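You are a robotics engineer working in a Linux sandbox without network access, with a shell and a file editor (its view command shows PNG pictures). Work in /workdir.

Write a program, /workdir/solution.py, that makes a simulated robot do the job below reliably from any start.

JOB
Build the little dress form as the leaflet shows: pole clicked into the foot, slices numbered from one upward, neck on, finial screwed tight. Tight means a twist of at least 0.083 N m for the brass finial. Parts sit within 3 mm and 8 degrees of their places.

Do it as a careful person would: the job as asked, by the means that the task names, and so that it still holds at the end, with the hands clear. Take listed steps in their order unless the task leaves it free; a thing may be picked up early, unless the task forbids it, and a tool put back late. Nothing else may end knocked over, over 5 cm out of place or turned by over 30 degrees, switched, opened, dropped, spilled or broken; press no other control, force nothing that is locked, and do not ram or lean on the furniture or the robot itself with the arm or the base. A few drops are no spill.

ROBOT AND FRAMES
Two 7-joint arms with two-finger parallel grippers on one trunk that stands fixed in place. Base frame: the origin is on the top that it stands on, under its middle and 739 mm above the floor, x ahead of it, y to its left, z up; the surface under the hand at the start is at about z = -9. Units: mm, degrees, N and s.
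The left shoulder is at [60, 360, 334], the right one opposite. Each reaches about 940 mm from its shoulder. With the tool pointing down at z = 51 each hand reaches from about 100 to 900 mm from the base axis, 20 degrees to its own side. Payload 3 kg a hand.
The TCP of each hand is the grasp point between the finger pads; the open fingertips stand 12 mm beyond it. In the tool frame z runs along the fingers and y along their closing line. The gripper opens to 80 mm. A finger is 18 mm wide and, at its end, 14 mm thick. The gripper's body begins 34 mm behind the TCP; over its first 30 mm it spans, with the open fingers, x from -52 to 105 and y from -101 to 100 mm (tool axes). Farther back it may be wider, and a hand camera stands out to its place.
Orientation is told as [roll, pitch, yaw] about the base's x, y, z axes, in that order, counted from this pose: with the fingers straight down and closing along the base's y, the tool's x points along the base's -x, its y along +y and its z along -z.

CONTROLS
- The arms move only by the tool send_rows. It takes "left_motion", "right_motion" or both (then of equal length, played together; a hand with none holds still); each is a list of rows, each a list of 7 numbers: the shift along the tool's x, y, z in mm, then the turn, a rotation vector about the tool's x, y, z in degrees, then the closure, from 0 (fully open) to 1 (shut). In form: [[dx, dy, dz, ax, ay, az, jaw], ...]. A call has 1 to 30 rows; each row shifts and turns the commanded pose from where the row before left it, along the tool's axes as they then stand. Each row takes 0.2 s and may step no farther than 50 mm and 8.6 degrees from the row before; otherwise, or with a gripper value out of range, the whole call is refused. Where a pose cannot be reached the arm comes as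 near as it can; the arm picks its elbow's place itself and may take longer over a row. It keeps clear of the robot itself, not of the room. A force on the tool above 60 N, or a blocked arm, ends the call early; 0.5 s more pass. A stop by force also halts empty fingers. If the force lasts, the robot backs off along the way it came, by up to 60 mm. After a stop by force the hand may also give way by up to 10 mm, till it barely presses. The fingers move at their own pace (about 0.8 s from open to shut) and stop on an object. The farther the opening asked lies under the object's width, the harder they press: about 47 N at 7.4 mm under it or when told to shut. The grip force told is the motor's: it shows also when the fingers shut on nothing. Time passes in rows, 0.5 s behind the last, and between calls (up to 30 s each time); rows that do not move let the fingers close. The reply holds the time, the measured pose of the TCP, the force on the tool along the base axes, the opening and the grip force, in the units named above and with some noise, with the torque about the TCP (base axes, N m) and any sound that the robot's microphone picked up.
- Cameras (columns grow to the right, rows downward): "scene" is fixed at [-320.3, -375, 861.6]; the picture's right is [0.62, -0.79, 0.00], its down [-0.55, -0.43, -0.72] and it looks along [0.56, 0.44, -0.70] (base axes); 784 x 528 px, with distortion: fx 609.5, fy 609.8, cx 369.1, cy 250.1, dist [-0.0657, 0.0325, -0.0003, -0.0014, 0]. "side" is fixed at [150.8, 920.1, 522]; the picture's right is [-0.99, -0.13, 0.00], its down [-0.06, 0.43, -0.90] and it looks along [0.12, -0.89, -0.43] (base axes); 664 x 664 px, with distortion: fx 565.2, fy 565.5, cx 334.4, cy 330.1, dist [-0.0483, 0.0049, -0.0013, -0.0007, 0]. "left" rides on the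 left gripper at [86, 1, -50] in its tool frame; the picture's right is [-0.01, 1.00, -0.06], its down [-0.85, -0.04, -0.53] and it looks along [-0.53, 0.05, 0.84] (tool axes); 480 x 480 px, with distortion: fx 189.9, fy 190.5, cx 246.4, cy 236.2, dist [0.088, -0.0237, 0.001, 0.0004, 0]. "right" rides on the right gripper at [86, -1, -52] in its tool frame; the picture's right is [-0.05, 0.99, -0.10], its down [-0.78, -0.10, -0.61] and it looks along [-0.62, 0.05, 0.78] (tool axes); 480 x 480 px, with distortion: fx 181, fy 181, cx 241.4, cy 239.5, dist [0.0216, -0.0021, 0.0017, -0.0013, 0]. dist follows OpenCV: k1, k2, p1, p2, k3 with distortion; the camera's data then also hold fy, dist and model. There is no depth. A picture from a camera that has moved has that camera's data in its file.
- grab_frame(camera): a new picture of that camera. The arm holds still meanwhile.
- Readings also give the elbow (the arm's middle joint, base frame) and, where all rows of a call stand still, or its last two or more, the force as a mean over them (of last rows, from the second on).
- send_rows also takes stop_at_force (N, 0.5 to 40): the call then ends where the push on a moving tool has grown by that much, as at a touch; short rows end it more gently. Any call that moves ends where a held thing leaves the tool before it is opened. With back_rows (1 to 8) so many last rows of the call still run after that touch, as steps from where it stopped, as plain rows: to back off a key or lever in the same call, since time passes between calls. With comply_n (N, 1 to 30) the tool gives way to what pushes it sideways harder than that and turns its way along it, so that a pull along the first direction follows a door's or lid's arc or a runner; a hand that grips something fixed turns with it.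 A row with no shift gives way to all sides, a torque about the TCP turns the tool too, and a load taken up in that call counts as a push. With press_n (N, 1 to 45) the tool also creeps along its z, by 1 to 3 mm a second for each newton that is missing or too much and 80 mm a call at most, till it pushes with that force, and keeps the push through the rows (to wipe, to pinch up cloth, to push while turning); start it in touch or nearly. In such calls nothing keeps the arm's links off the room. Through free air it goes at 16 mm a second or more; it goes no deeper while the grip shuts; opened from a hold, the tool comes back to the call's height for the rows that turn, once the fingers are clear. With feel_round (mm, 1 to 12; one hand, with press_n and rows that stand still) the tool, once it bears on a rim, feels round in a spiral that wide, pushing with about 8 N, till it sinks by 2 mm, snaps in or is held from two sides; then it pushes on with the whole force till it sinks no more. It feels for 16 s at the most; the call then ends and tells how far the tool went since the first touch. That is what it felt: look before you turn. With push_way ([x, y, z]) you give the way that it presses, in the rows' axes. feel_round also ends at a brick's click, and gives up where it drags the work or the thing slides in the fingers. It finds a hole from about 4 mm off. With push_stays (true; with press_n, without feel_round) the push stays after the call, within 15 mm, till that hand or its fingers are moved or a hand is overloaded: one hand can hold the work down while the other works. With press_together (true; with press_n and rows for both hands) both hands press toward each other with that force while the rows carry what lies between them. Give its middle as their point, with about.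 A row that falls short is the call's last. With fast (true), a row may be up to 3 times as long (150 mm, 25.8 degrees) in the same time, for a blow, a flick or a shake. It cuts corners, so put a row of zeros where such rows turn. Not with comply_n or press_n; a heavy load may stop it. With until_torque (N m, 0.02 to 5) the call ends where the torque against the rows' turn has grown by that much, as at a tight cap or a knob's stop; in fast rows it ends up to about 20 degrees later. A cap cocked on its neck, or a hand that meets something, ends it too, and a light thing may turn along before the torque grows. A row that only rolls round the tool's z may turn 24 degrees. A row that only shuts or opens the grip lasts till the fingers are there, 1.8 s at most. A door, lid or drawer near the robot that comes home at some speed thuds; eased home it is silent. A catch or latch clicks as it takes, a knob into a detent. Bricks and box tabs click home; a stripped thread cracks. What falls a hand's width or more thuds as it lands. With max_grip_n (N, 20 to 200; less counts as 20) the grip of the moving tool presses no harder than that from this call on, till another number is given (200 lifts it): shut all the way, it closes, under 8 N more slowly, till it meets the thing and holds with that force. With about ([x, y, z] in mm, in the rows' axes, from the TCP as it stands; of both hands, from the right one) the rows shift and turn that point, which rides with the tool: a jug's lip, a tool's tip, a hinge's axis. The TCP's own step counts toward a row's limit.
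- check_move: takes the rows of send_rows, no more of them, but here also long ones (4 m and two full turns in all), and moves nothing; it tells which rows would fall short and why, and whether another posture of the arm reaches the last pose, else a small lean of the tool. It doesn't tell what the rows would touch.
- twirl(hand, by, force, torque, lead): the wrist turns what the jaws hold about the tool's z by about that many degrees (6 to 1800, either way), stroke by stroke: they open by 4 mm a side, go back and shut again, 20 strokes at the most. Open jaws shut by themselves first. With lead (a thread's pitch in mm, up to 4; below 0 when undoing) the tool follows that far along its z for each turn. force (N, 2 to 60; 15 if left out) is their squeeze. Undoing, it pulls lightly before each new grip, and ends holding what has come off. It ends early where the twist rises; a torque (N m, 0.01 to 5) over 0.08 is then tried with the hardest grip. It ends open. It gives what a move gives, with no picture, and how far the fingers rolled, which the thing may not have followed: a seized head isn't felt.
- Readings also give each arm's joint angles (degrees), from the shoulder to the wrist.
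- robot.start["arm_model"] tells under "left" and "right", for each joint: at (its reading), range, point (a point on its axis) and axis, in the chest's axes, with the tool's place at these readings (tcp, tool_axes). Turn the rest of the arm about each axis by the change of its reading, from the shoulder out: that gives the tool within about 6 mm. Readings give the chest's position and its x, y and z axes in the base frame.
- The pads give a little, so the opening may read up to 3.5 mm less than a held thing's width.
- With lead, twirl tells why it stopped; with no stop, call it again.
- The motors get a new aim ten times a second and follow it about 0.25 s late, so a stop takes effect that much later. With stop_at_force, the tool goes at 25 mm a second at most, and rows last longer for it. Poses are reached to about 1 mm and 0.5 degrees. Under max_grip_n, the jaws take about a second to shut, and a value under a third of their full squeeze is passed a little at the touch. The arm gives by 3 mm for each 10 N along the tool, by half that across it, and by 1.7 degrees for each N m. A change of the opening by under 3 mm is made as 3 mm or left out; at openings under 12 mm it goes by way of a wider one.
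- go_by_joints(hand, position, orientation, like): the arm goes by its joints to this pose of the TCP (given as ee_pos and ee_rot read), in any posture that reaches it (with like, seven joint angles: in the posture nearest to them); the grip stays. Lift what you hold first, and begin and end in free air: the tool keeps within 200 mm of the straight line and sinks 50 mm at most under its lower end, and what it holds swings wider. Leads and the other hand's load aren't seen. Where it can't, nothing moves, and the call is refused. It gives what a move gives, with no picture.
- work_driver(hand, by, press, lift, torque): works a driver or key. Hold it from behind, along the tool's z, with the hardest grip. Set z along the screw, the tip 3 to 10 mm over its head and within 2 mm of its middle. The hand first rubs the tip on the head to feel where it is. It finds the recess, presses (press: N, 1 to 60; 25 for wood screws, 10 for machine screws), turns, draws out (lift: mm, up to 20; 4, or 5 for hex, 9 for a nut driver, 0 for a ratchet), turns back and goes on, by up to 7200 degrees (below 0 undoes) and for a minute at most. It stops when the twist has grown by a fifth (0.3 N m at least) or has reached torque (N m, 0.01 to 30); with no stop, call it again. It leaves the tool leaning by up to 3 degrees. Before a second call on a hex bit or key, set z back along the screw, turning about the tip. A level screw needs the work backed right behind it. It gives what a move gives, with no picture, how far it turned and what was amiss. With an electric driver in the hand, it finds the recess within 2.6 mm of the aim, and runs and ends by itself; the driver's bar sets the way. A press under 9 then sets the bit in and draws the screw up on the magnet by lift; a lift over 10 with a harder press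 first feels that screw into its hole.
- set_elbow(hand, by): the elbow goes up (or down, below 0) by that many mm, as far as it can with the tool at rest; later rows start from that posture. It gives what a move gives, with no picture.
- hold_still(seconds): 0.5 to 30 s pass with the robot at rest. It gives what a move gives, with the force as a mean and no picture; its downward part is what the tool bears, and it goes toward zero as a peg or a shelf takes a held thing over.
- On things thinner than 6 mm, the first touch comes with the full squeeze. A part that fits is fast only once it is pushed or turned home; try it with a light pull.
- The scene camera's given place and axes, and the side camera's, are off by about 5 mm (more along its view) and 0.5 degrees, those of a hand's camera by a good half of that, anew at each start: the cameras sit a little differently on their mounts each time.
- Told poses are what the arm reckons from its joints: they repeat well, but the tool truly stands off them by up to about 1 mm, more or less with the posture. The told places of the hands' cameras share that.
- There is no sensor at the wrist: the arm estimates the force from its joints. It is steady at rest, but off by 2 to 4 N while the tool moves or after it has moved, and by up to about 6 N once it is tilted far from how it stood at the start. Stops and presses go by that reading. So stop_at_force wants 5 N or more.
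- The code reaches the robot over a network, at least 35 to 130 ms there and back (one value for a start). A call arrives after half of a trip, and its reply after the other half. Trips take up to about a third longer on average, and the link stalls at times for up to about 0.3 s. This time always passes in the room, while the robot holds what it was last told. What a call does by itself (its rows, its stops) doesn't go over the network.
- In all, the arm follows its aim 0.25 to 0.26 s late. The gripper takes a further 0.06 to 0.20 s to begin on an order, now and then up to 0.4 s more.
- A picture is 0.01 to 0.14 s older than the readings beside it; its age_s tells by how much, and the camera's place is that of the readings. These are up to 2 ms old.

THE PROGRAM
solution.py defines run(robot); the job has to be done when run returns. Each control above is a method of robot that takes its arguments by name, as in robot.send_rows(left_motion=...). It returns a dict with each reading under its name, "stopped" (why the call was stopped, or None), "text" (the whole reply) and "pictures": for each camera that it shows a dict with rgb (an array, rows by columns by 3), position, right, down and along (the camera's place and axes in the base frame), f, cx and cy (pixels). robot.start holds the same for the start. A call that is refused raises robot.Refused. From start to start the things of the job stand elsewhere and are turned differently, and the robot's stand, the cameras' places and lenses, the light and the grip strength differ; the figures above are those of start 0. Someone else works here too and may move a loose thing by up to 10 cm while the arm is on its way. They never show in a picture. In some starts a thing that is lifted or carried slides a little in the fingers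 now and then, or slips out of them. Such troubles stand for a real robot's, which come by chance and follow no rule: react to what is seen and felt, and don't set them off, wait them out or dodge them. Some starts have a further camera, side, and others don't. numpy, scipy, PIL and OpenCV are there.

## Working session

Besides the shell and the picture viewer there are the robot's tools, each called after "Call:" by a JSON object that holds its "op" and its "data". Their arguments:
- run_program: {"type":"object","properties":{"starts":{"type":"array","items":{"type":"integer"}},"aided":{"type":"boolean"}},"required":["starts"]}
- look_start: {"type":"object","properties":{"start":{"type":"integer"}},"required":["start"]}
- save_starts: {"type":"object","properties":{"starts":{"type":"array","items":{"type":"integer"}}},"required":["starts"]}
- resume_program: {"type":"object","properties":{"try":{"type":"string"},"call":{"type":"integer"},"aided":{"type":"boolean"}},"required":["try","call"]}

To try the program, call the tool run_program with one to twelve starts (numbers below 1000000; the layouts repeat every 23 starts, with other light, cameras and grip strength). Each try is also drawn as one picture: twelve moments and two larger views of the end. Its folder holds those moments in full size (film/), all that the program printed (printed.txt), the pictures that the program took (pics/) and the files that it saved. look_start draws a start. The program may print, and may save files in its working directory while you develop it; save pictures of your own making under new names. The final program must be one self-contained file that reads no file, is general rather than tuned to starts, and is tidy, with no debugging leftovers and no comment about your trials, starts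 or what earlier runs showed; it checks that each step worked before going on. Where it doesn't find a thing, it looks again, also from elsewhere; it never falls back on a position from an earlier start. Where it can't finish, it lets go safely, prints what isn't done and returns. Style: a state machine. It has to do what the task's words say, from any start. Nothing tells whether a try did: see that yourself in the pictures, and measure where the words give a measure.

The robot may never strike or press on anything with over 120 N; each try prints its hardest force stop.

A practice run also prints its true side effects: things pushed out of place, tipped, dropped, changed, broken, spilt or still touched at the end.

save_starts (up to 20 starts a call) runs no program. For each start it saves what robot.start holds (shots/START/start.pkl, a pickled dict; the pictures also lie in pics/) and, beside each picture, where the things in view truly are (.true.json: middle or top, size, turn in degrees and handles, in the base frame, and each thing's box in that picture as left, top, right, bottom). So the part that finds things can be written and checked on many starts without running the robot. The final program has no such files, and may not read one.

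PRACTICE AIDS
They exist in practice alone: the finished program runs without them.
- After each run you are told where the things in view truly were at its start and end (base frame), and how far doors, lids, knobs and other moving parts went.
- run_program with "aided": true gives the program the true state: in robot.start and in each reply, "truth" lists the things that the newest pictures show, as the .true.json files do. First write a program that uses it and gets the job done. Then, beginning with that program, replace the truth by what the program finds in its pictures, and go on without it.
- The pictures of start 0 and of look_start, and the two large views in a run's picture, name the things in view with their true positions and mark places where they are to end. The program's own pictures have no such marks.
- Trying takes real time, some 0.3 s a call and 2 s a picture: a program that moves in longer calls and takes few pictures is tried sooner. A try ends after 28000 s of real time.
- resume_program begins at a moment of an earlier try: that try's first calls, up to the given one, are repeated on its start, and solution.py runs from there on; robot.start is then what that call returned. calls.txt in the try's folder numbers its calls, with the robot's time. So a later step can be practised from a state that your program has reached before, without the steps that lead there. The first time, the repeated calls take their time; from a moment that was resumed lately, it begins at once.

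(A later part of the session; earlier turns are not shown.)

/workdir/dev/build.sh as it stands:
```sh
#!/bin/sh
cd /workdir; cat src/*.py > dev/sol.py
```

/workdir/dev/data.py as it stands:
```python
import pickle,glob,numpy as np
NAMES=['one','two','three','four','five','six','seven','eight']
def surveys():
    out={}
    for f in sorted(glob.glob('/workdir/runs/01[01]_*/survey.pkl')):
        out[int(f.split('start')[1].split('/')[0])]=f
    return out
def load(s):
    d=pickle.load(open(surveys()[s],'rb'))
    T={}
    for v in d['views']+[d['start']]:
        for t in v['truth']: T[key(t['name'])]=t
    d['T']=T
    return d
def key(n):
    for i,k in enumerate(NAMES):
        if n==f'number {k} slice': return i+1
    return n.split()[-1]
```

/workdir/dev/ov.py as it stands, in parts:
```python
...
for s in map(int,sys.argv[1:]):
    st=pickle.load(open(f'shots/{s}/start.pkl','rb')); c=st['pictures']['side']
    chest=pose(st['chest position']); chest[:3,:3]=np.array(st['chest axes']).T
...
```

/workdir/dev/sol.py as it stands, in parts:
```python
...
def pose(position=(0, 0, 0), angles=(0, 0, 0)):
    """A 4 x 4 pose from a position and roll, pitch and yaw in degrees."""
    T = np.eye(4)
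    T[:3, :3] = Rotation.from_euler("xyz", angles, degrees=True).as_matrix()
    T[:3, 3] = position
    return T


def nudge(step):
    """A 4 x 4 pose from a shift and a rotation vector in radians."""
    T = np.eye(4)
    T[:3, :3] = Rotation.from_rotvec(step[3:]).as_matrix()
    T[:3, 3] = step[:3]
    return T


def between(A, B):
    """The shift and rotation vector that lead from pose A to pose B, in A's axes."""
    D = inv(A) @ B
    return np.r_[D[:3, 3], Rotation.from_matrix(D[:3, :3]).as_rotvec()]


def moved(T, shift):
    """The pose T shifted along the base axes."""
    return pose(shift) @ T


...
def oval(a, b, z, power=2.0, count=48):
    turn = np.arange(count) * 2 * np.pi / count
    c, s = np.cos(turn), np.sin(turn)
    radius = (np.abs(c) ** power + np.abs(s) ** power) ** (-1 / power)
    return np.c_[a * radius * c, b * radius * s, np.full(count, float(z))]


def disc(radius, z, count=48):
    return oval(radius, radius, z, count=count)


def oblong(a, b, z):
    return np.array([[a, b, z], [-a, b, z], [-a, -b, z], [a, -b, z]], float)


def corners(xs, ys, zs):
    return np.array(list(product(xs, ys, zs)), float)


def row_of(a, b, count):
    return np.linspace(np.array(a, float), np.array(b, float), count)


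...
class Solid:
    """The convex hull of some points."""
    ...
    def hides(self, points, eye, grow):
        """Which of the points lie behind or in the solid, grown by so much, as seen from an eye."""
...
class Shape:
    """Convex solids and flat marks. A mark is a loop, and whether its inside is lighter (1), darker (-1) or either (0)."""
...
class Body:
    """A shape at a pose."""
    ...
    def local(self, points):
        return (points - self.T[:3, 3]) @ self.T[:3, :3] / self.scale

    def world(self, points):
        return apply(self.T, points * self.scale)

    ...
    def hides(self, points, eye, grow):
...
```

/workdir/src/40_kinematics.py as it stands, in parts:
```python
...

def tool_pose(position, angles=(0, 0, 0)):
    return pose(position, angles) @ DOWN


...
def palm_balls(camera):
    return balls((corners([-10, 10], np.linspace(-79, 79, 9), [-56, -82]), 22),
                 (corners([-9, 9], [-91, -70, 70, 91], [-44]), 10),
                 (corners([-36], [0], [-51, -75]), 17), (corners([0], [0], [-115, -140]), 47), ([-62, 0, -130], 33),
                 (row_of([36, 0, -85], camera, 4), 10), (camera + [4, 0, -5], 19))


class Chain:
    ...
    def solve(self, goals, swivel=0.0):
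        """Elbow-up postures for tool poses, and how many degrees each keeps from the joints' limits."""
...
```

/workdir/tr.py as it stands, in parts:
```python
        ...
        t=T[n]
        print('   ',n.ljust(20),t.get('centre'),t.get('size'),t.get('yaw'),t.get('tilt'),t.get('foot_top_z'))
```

View /workdir/pics/a.png

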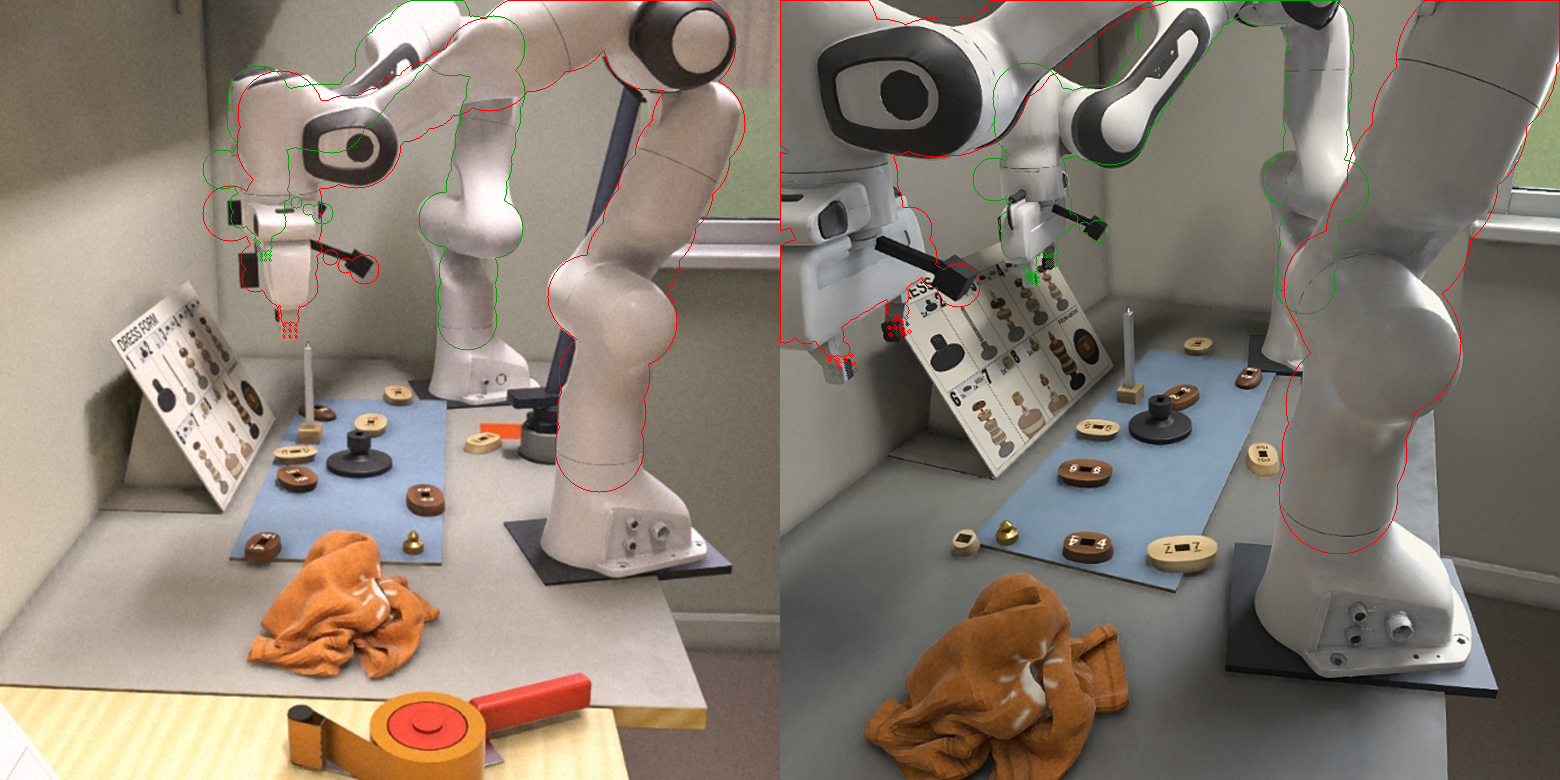

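```bash
cd /workdir; python3 - <<'E'
p='/workdir/src/40_kinematics.py'; s=open(p).read()
s=s.replace('''(corners([0], [0], [-115, -140]), 47), ([-62, 0, -130], 33),
                 (row_of([36, 0, -85], camera, 4), 10), (camera + [4, 0, -5], 19))''','''(corners([0], [0], [-115, -140]), 47),
                 (corners([0], [-55, 55], [-125]), 35),
                 (row_of([36, 0, -76], camera, 4), 10), (camera + [5, 0, -6], 19))''')
open(p,'w').write(s)
E
cat > src/20_shapes.py <<'E'
# ---------------------------------------------------------------- shapes, in mm at the nominal size

def ink_loops(number, height):
    return []

SLICES = {  # half length and half width at the bottom, then at the top
    1: (39, 25, 43, 27), 2: (43, 27, 40, 26), 3: (39.5, 25.5, 33, 22), 4: (32, 21.5, 31, 21),
    5: (31, 21, 34.5, 24.5), 6: (35, 24.5, 39.5, 27), 7: (40, 27, 42, 25), 8: (43, 23.5, 36, 19)}
HOLE = (9.5, 6.5)


def slice_shape(number):
    a, b, c, d = SLICES[number]
    return Shape([Solid(oval(a, b, 0, 2.3), oval(c, d, 15, 2.3))], [(oblong(*HOLE, 15), 0)] + ink_loops(number, 15))


SHAPES = {number: slice_shape(number) for number in SLICES}
SHAPES["neck"] = Shape([Solid(disc(14.5, 0), disc(12.5, 17))], [(oblong(*HOLE, 17), -1)])
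SHAPES["finial"] = Shape([Solid(disc(13, 0), disc(13, 9)), Solid(disc(4, 9), disc(7, 17), disc(5, 22), disc(0.5, 28))])
SHAPES["foot"] = Shape([Solid(disc(51.5, 0), disc(51.5, 6), disc(17, 22)), Solid(disc(17, 22), disc(17, 54))],
                       [(oblong(9, 6, 54), -1)])
SHAPES["pole"] = Shape([Solid(oblong(8.5, 5.5, 0), oblong(8.5, 5.5, 154)), Solid(disc(3, 154, 16), disc(3, 167, 16))])
SHAPES["holder"] = Shape([Solid(oblong(20, 17, 0), oblong(20, 17, 23))])


def hand_bodies(tool, opening):
    """The fingers and the palm, somewhat large, as they stand in the way of the hand's own camera."""
    return [Body("hand", FINGER, tool @ pose(angles=(0, 0, turn)) @ pose((0, opening / 2, 0))) for turn in (0, 180)] + [
        Body("hand", PALM, tool)]


FINGER = Shape([Solid(corners([-9.5, 9.5], [0, 15], [12.5, -7])),
                Solid(corners([-9.5, 9.5], [5, 16], [-5]), corners([-11, 11], [3, 28], [-36]))])
PALM = Shape([Solid(corners([-21, 21], [-103, 103], [-33]), corners([-33, 33], [-103, 103], [-90]))])


E
cat > src/30_views.py <<'E'
# ---------------------------------------------------------------- pictures

def camera_pose(picture):
    T = pose(picture["position"])
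    T[:3, :3] = Rotation.from_matrix(np.c_[picture["right"], picture["down"], picture["along"]]).as_matrix()
    return T


def sample(image, pixels):
    return cv2.remap(image, pixels.astype(np.float32), None, cv2.INTER_LINEAR, borderMode=cv2.BORDER_REPLICATE)


class Eye:
    """A hand's camera: where it is told to sit on the tool, and what the pictures say is wrong with that."""

    def __init__(self, picture, tool):
        self.mount = inv(tool) @ camera_pose(picture)
        self.error = np.zeros(6)
        self.cast = 0.0


class View:
    """One picture from a hand's camera."""

    def __init__(self, picture, eye, opening):
        self.eye, self.opening = eye, opening
        self.tool = camera_pose(picture) @ inv(eye.mount)
        self.error = np.zeros(3)
        self.image = picture["rgb"].astype(np.float32)
        self.smooth = cv2.GaussianBlur(self.image, (0, 0), 0.7)
        self.focal = np.array([picture["f"], picture.get("fy", picture["f"])])
        self.centre = np.array([picture["cx"], picture["cy"]])
        self.lens = picture.get("dist", np.zeros(5))
        self.hand = hand_bodies(self.tool, opening)
        self.update()
        self.clear = np.ones(self.image.shape[:2], np.float32)
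        for body in self.hand:
            for solid in body.shape.solids:
                ends = body.world(solid.points)[solid.edges[:, :2]]
                pixels, ahead = self.project(row_of(ends[:, 0], ends[:, 1], 12).reshape(-1, 3), 4.0)
                cv2.fillConvexPoly(self.clear, cv2.convexHull(pixels[ahead].astype(np.int32)), 0)
        self.clear = cv2.erode(self.clear, np.ones((7, 7)), borderType=cv2.BORDER_CONSTANT, borderValue=0)

    def update(self):
        self.T = moved(self.tool @ self.eye.mount @ nudge(self.eye.error), self.error)
        self.place = self.T[:3, 3]

    def project(self, points, widest=3.3):
        """Pixels of points, and whether they lie ahead of the lens."""
        seen = (points - self.place) @ self.T[:3, :3]
        depth = np.maximum(seen[..., 2], 1.0)
        x, y = seen[..., 0] / depth, seen[..., 1] / depth
        r = np.minimum(x * x + y * y, widest)
        k1, k2, p1, p2, k3 = self.lens
        gain = 1 + r * (k1 + r * (k2 + r * k3))
        bent = np.stack([x * gain + 2 * p1 * x * y + p2 * (r + 2 * x * x),
                         y * gain + 2 * p2 * x * y + p1 * (r + 2 * y * y)], -1)
        return bent * self.focal + self.centre, (seen[..., 2] > 5) & (r < widest)

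    def shows(self, points):
        """Whether points lie in the picture, clear of the hand."""
        pixels, ahead = self.project(points)
        return ahead & (sample(self.clear, pixels.reshape(-1, *pixels.shape[-2:])).reshape(ahead.shape) > 0.5)

    def detail(self, points):
        """Pixels to the square millimetre on a level surface at these points."""
        rays = points - self.place
        depth = np.maximum(rays @ self.T[:3, 2], 0.6 * norm(rays, axis=-1))
        return self.focal[0] ** 2 * np.maximum(-rays[..., 2], 0) / depth ** 3


# ---------------------------------------------------------------- fitting shapes to the edges in pictures

class Edges:
    """Points along the edges that a body should show in a view."""

    def __init__(self, view, body, others):
        lines = body.shape.lines(body.local(view.place))
        ends = body.world(body.shape.points)[lines[:, :2]]
        pixels, ahead = view.project(ends)
        lengths = norm(pixels[:, 1] - pixels[:, 0], axis=1) * ahead.any(1)
        reach = np.cumsum(np.minimum(lengths, 400))
        steps = np.arange(0.5, reach[-1], 1.5)
        which = np.searchsorted(reach, steps)
        self.share = (reach[which] - steps) / np.minimum(lengths, 400)[which]
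        self.lines = lines[which]
        points = self.points(body)
        pixels, keep = view.project(points)
        keep &= (np.abs(pixels / view.image.shape[1::-1] - 0.5) < 0.49).all(1)
        for other, grow in [(body, -0.1)] + [(other, 0.7) for other in view.hand + others if other is not body]:
            keep[keep] = ~other.hides(points[keep], view.place, grow)
        self.share, self.lines = self.share[keep], self.lines[keep]

    def __len__(self):
        return len(self.lines)

    def points(self, body):
        ends = body.shape.points[self.lines[:, :2]]
        return body.world(ends[:, 0] + self.share[:, None] * (ends[:, 1] - ends[:, 0]))

    def geometry(self, view, body):
        """The points, their pixels, the normals there, and how far the edge moves in the picture with its point."""
        points = self.points(body)
        pixels = view.project(points[:, None] + 0.1 * np.eye(4, 3, -1))[0]
        slopes = (pixels[:, 1:] - pixels[:, :1]) / 0.1
        ends = body.shape.points[self.lines[:, :2]]
        along = np.einsum("ni,nij->nj", (ends[:, 1] - ends[:, 0]) @ body.T[:3, :3].T, slopes)
        normals = along[:, ::-1] * [1, -1] / (norm(along, axis=1)[:, None] + 1e-9)
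        return points, pixels[:, 0], normals, np.einsum("nij,nj->ni", slopes, normals)

    def contrast(self, view, pixels, normals, offsets):
        """How strongly the picture changes across each edge, at these offsets from it."""
        spots = pixels[:, None] + offsets[:, None] * normals[:, None]
        along = (normals[:, ::-1] * [1, -1])[:, None]
        change = sum(sample(view.smooth, spots + k * along + 0.6 * normals[:, None])
                     - sample(view.smooth, spots + k * along - 0.6 * normals[:, None]) for k in (-1.2, 0, 1.2)) / 3.6
        light = change.mean(-1)
        shade = self.lines[:, 2:]
        return np.where(shade == 0, np.sqrt(light ** 2 + 2 * ((change - light[..., None]) ** 2).sum(-1)),
                        np.maximum(shade * light, 0))

    def match(self, view, pixels, normals, reach):
        """The offset of the likeliest edge in the picture from each point, and how far to trust it."""
        offsets = np.arange(-reach - 0.5, reach + 0.75, 0.5)
        strength = self.contrast(view, pixels, normals, offsets)
        before, at, after = strength[:, :-2], strength[:, 1:-1], strength[:, 2:]
        score = np.sqrt(at) * ((at >= before) & (at > after)) * np.exp(-(offsets[1:-1] / reach) ** 2)
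        best = np.arange(len(score)), score.argmax(1)
        fine = 0.25 * (after[best] - before[best]) / np.maximum(2 * at[best] - before[best] - after[best], 1e-6)
        return offsets[1:-1][best[1]] + np.clip(fine, -0.25, 0.25), np.clip((at[best] - 1.5) / 5, 0, 1) * (score[best] > 0)


def spread(shift, height, tilt, turn):
    """How far a pose may be off, in mm and degrees."""
    return np.r_[np.broadcast_to(shift, 2), height, np.radians([tilt, tilt, turn])]


def fit(bodies, views, spreads, others=(), reaches=(5, 4, 3, 2, 2, 1.5), calibrate=False):
    """Moves bodies onto the edges in views and tells what share of each body's edges was found.

    With calibrate, the common size of the bodies and the errors of the cameras are found along with them.
    """
    eyes = list({id(view.eye): view.eye for view in views}.values())
    starts = [body.T for body in bodies]
    at_eyes = 6 * len(bodies)
    at_views = at_eyes + 6 * len(eyes)
    slack = np.concatenate([*spreads, np.tile(spread(3, 3, 0.4, 0.4) if calibrate else [1e-6] * 6, len(eyes)),
                            np.full(3 * len(views), 0.4 if calibrate else 1e-6), [0.05 if calibrate else 1e-7]])
    for reach in reaches:
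        drift = np.concatenate([between(T, body.T) for T, body in zip(starts, bodies)]
                               + [eye.error * calibrate for eye in eyes] + [view.error * calibrate for view in views] + [[0]])
        normal, pull = np.diag(slack ** -2.0), -drift / slack ** 2
        tally = np.zeros((len(bodies), 2))
        for (b, body), (v, view) in product(enumerate(bodies), enumerate(views)):
            edges = Edges(view, body, [*bodies, *others])
            if len(edges) < 12:
                continue
            points, pixels, normals, slopes = edges.geometry(view, body)
            offsets, trust = edges.match(view, pixels, normals, reach)
            weights = trust / (1 + (offsets / (0.3 * reach)) ** 2) * min(1.0, 250 / len(edges))
            arms, R = points - body.T[:3, 3], body.T[:3, :3]
            J = np.c_[slopes @ R, np.cross(arms, slopes) @ R, -slopes @ view.T[:3, :3],
                      -np.cross(points - view.place, slopes) @ view.T[:3, :3], -slopes, (slopes * arms).sum(1)]
            e = at_eyes + 6 * eyes.index(view.eye)
            columns = np.r_[6 * b:6 * b + 6, e:e + 6, at_views + 3 * v:at_views + 3 * v + 3, len(slack) - 1]
            normal[np.ix_(columns, columns)] += J.T @ (weights[:, None] * J)
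            pull[columns] += J.T @ (weights * offsets)
            tally[b] += (trust * (np.abs(offsets) < 0.8)).sum(), len(edges)
        step = slack * np.linalg.solve(normal * np.outer(slack, slack), pull * slack)
        for b, body in enumerate(bodies):
            body.T = body.T @ nudge(step[6 * b:6 * b + 6])
        if calibrate:
            for body in bodies:
                body.scale *= 1 + step[-1]
            for e, eye in enumerate(eyes):
                eye.error += step[at_eyes + 6 * e:at_eyes + 6 * e + 6]
            for v, view in enumerate(views):
                view.error += step[at_views + 3 * v:at_views + 3 * v + 3]
                view.update()
    return tally[:, 0] / np.maximum(tally[:, 1], 40)


E
dev/build.sh; cat > dev/vt.py <<'E'
import sys; sys.path.insert(0,'/workdir/dev')
from sol import *
import sol, pickle, time
from data import load, key, surveys
def eyes_of(st): return {s:Eye(st['pictures'][s],tool_pose(st[s+'_ee_pos'],st[s+'_ee_rot'])) for s in ('left','right')}
def views_of(d,eyes=None):
    eyes=eyes or eyes_of(d['start'])
    return [View(p,eyes[s],v.get('opening',80)) for v in d['views'] for s,p in v['pictures'].items()]
def true_bodies(T):
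    sc=T['board']['size'][0]/656 if 'board' in T else T['pole']['size'][2]/167.2
    B={}
    for k,t in T.items():
        if k not in SHAPES: continue
        z=t['foot_top_z'][0] if t['tilt']<1 else t['centre'][2]-SHAPES[k].height*sc/2
        B[k]=Body(k,SHAPES[k],pose([*t['centre'][:2],z],(0,0,t['yaw'])),sc)
    B['holder']=Body('holder',SHAPES['holder'],moved(B['pole'].T,(0,0,-4)),sc)
    return B
def draw(view,bodies,centre=None,half=60,size=300,others=(),dots=True):
    c=view.project(np.array(centre,float))[0] if centre is not None else np.array([240,240.])
    k=size/(2*half); M=np.array([[k,0,size/2-k*c[0]],[0,k,size/2-k*c[1]]])
    im=cv2.warpAffine(view.image.astype('u1'),M,(size,size),flags=cv2.INTER_CUBIC)
    for b in bodies if dots else []:
        e=Edges(view,b,[*bodies,*others])
        if not len(e): continue
        pts,px,n,_=e.geometry(view,b); off,tr=e.match(view,px,n,2)
        for p,o,t in zip(px@M[:,:2].T+M[:,2],off,tr):
            cv2.circle(im,tuple((p*8).astype(int)),6,(0,255,0) if abs(o)<.8 and t>.3 else (255,0,0),-1,cv2.LINE_AA,3)
    return im
def near(view,b,size=300,**kw):
    c=b.world(np.array([0,0,b.shape.height/2])); r=norm(b.shape.points-[0,0,b.shape.height/2],axis=1).max()
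    half=1.25*r*view.focal[0]/max(30,(c-view.place)@view.T[:3,2])
    return draw(view,[b],c,half,size,**kw)
def save(ims,cols,name='a'):
    ims=list(ims)+[ims[0]*0]*(-len(ims)%cols)
    cv2.imwrite(f'/workdir/pics/{name}.png',np.vstack([np.hstack(ims[i:i+cols]) for i in range(0,len(ims),cols)])[...,::-1])
def label(im,t):
    cv2.putText(im,str(t),(3,14),0,.45,(255,255,0),1,cv2.LINE_AA); return im
E
cat > /tmp/t.py <<'E'
from vt import *
np.set_printoptions(precision=2,suppress=True,linewidth=170)
for s in (35,0):
    d=load(s); V=views_of(d); B=true_bodies(d['T']); bs=list(B.values())
    t=time.time()
    q=fit(bs,V,[spread(3,3,5 if d['T'].get(b.name,{'tilt':0})['tilt'] else .3,3) for b in bs],calibrate=True)
    print(time.time()-t,q,bs[0].scale,[np.r_[e.error[:3],np.degrees(e.error[3:])] for e in (V[0].eye,V[-1].eye)])
    if s==35:
        ims=[]
        for b in bs:
            vs=sorted(V,key=lambda v:-v.detail(b.T[:3,3])*v.shows(b.T[None,:3,3])[0])
            ims+=[label(near(v,b,220,others=bs),b.name) for v in vs[:2]]
        m=V[0].image*(0.5+0.5*V[0].clear[...,None]); ims.append(cv2.resize(m.astype('u1'),(220,220)))
        save(ims,7)
E
PYTHONPATH=dev python3 /tmp/t.py
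```

```text
Traceback (most recent call last):
  File "/tmp/t.py", line 1, in <module>
    from vt import *
  File "/workdir/dev/vt.py", line 2, in <module>
    from sol import *
  File "/workdir/dev/sol.py", line 4, in <module>
    import cv2
ModuleNotFoundError: No module named 'cv2'
```

View /workdir/pics/a.png

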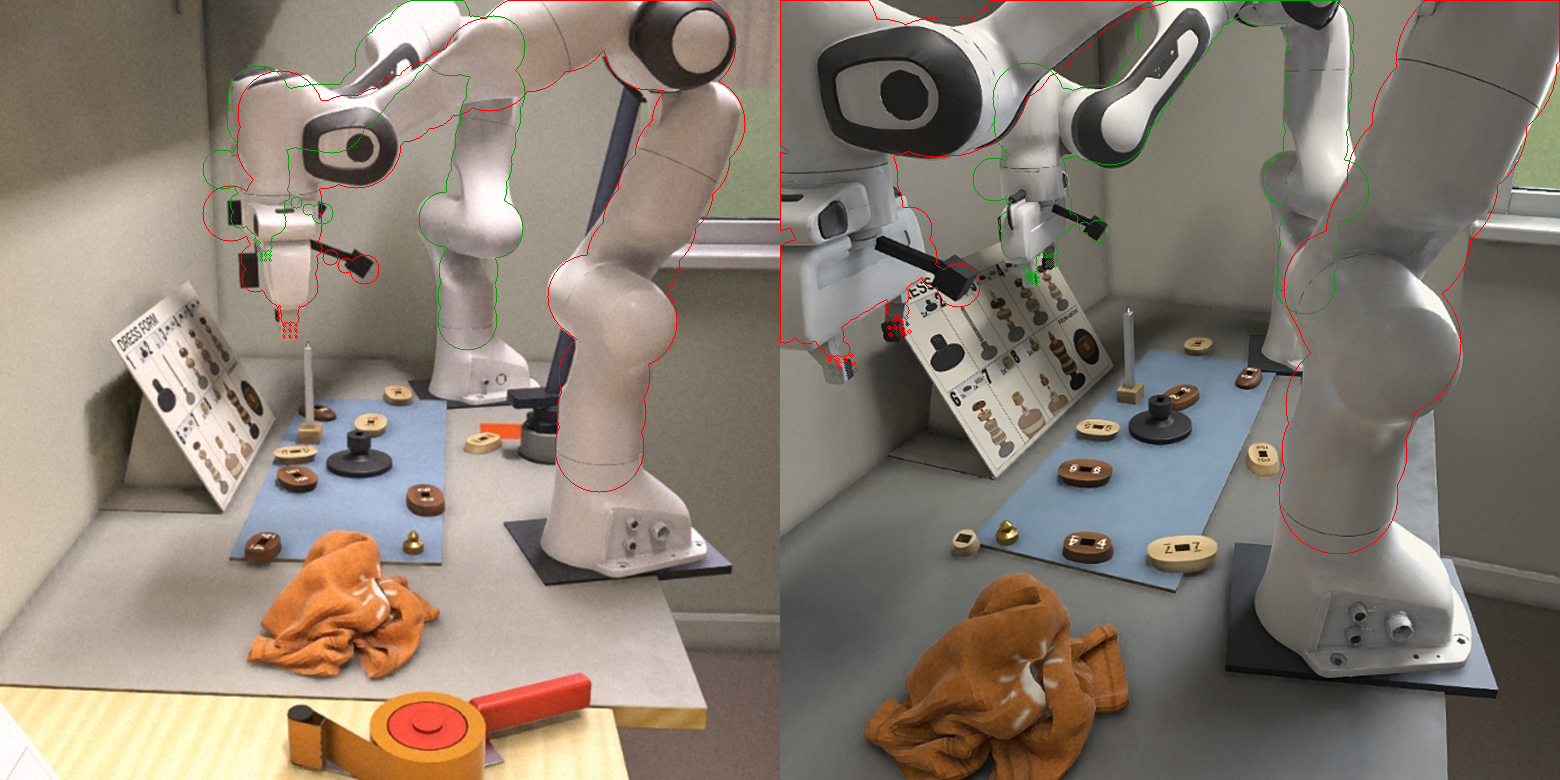

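```bash
cd /workdir; cat > py <<'E'
#!/bin/sh
# dev helper: build, then run python code from stdin with the dev tools loaded
cd /workdir; rm -f pics/a.png; dev/build.sh
{ echo "import sys; sys.path.insert(0,'/workdir/dev')"; echo "from vt import *"; echo "np.set_printoptions(precision=2,suppress=True,linewidth=170)"; cat; } > /tmp/t_$$.py
OMP_NUM_THREADS=1 OPENBLAS_NUM_THREADS=1 python3 /tmp/t_$$.py "$@"
E
chmod +x py; ./py < /tmp/t.py
```

```text
1.988581895828247 [0.6  0.92 0.89 0.92 0.68 0.85 0.91 0.9  0.58 0.54 0.77 0.75 0.8 ] 1.0316730221238268 [array([ 1.42, -0.06, -0.91, -0.23,  0.06,  0.02]), array([ 0.09,  0.25,  1.65, -0.11, -0.07,  0.37])]
1.8137831687927246 [0.48 0.53 0.58 0.88 0.67 0.66 0.82 0.81 0.35 0.51 0.63 0.51 0.54] 0.9968635650298477 [array([ 1.31,  2.17,  3.82,  0.03, -0.13, -0.02]), array([ 1.23, -2.63,  1.23,  0.06,  0.18,  0.39])]
```

View /workdir/pics/a.png

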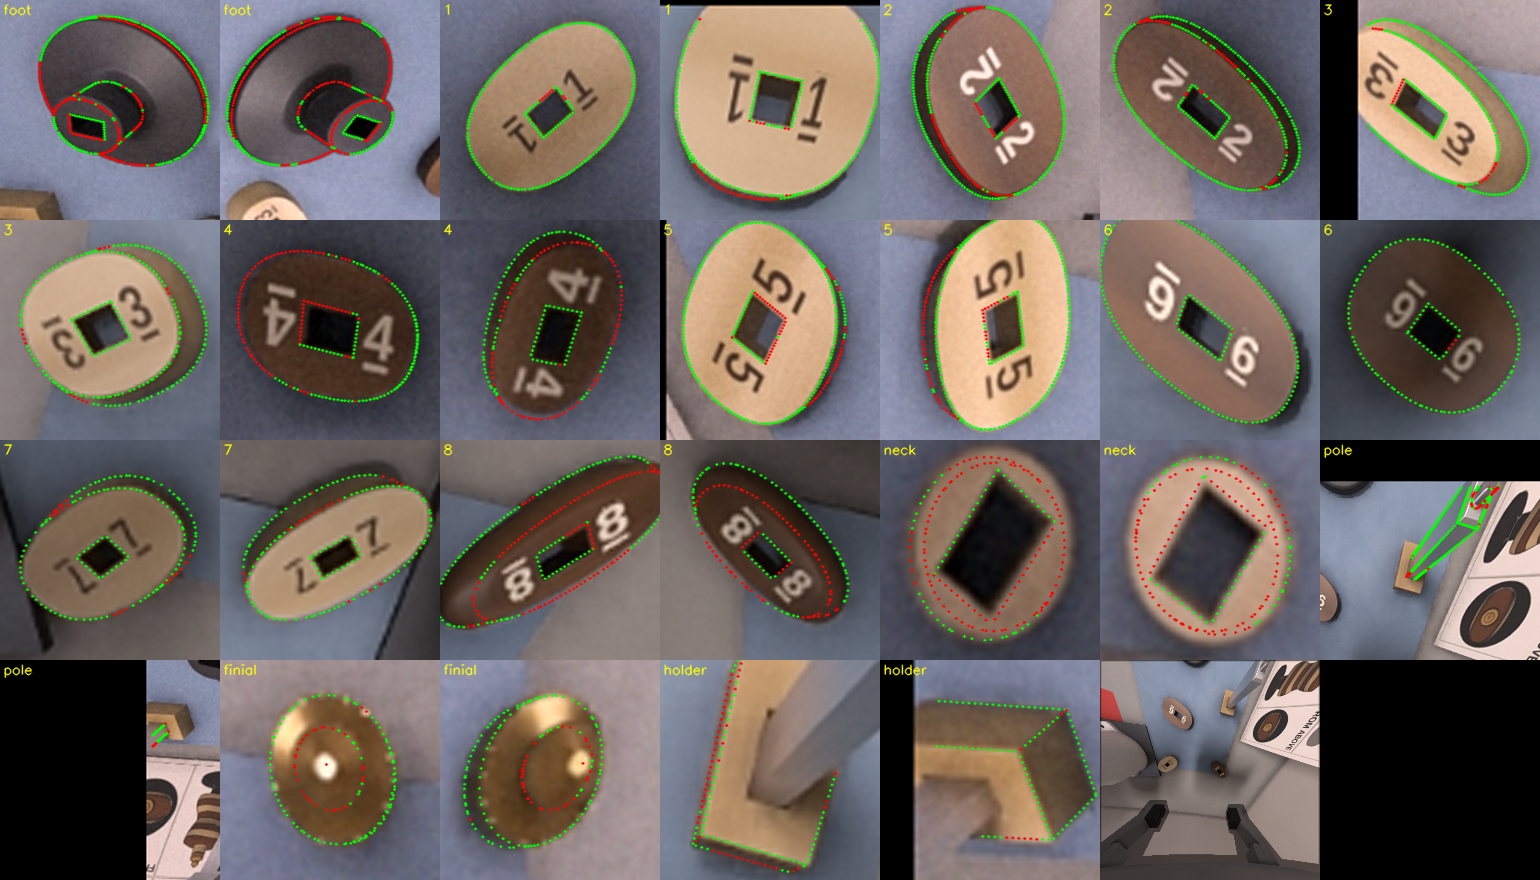

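```bash
cd /workdir; ./py <<'E'
d=load(35); V=views_of(d)
x,y=np.meshgrid(np.arange(700,-200,-1.25),np.arange(640,-640,-1.25),indexing='ij')
X=np.stack([x,y,np.full_like(x,0)],-1)
acc=0;W=1e-9
for v in V:
    w=(v.shows(X)*v.detail(X))**3; acc=acc+w[...,None]*sample(v.image,v.project(X)[0]); W=W+w
im=(acc/W[...,None]).astype('u1')
for a in range(-200,700,100): r=int((700-a)/1.25); im[r:r+1,::4]=(255,255,0); cv2.putText(im,str(a),(2,r),0,.4,(255,255,0))
for a in range(-600,640,100): r=int((640-a)/1.25); im[::4,r]=(255,255,0); cv2.putText(im,str(a),(r,12),0,.4,(255,255,0))
# post in side views
class C(View):
    def __init__(s,c):
        s.image=c['rgb'].astype('f4'); s.T=camera_pose(c); s.place=s.T[:3,3]; s.focal=np.array([c['f'],c['fy']]); s.centre=np.array([c['cx'],c['cy']]); s.lens=c['dist']
ims=[]
for s,cam in ((8,'side'),(10,'side')):
    v=C(pickle.load(open(f'shots/{s}/start.pkl','rb'))['pictures'][cam])
    c=v.project(np.array([0,0,60.]))[0]; half=150*v.focal[0]/norm(v.place); k=180/half; M=np.array([[k,0,180-k*c[0]],[0,k,180-k*c[1]]])
    j=cv2.warpAffine(v.image.astype('u1'),M,(360,360),flags=cv2.INTER_CUBIC)
    for P,col in ((disc(50,0),(255,0,0)),(disc(50,50),(255,0,0)),(oblong(70,30,100),(0,255,0)),(np.array([[0,0,100],[-50,0,300.]]),(255,255,0))):
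        cv2.polylines(j,[(v.project(P)[0]@M[:,:2].T+M[:,2]).astype('i4')],True,col)
    ims.append(j)
cv2.imwrite('pics/a.png',np.hstack([im,np.vstack(ims)])[...,::-1])
E
```

```text
(no output)
```

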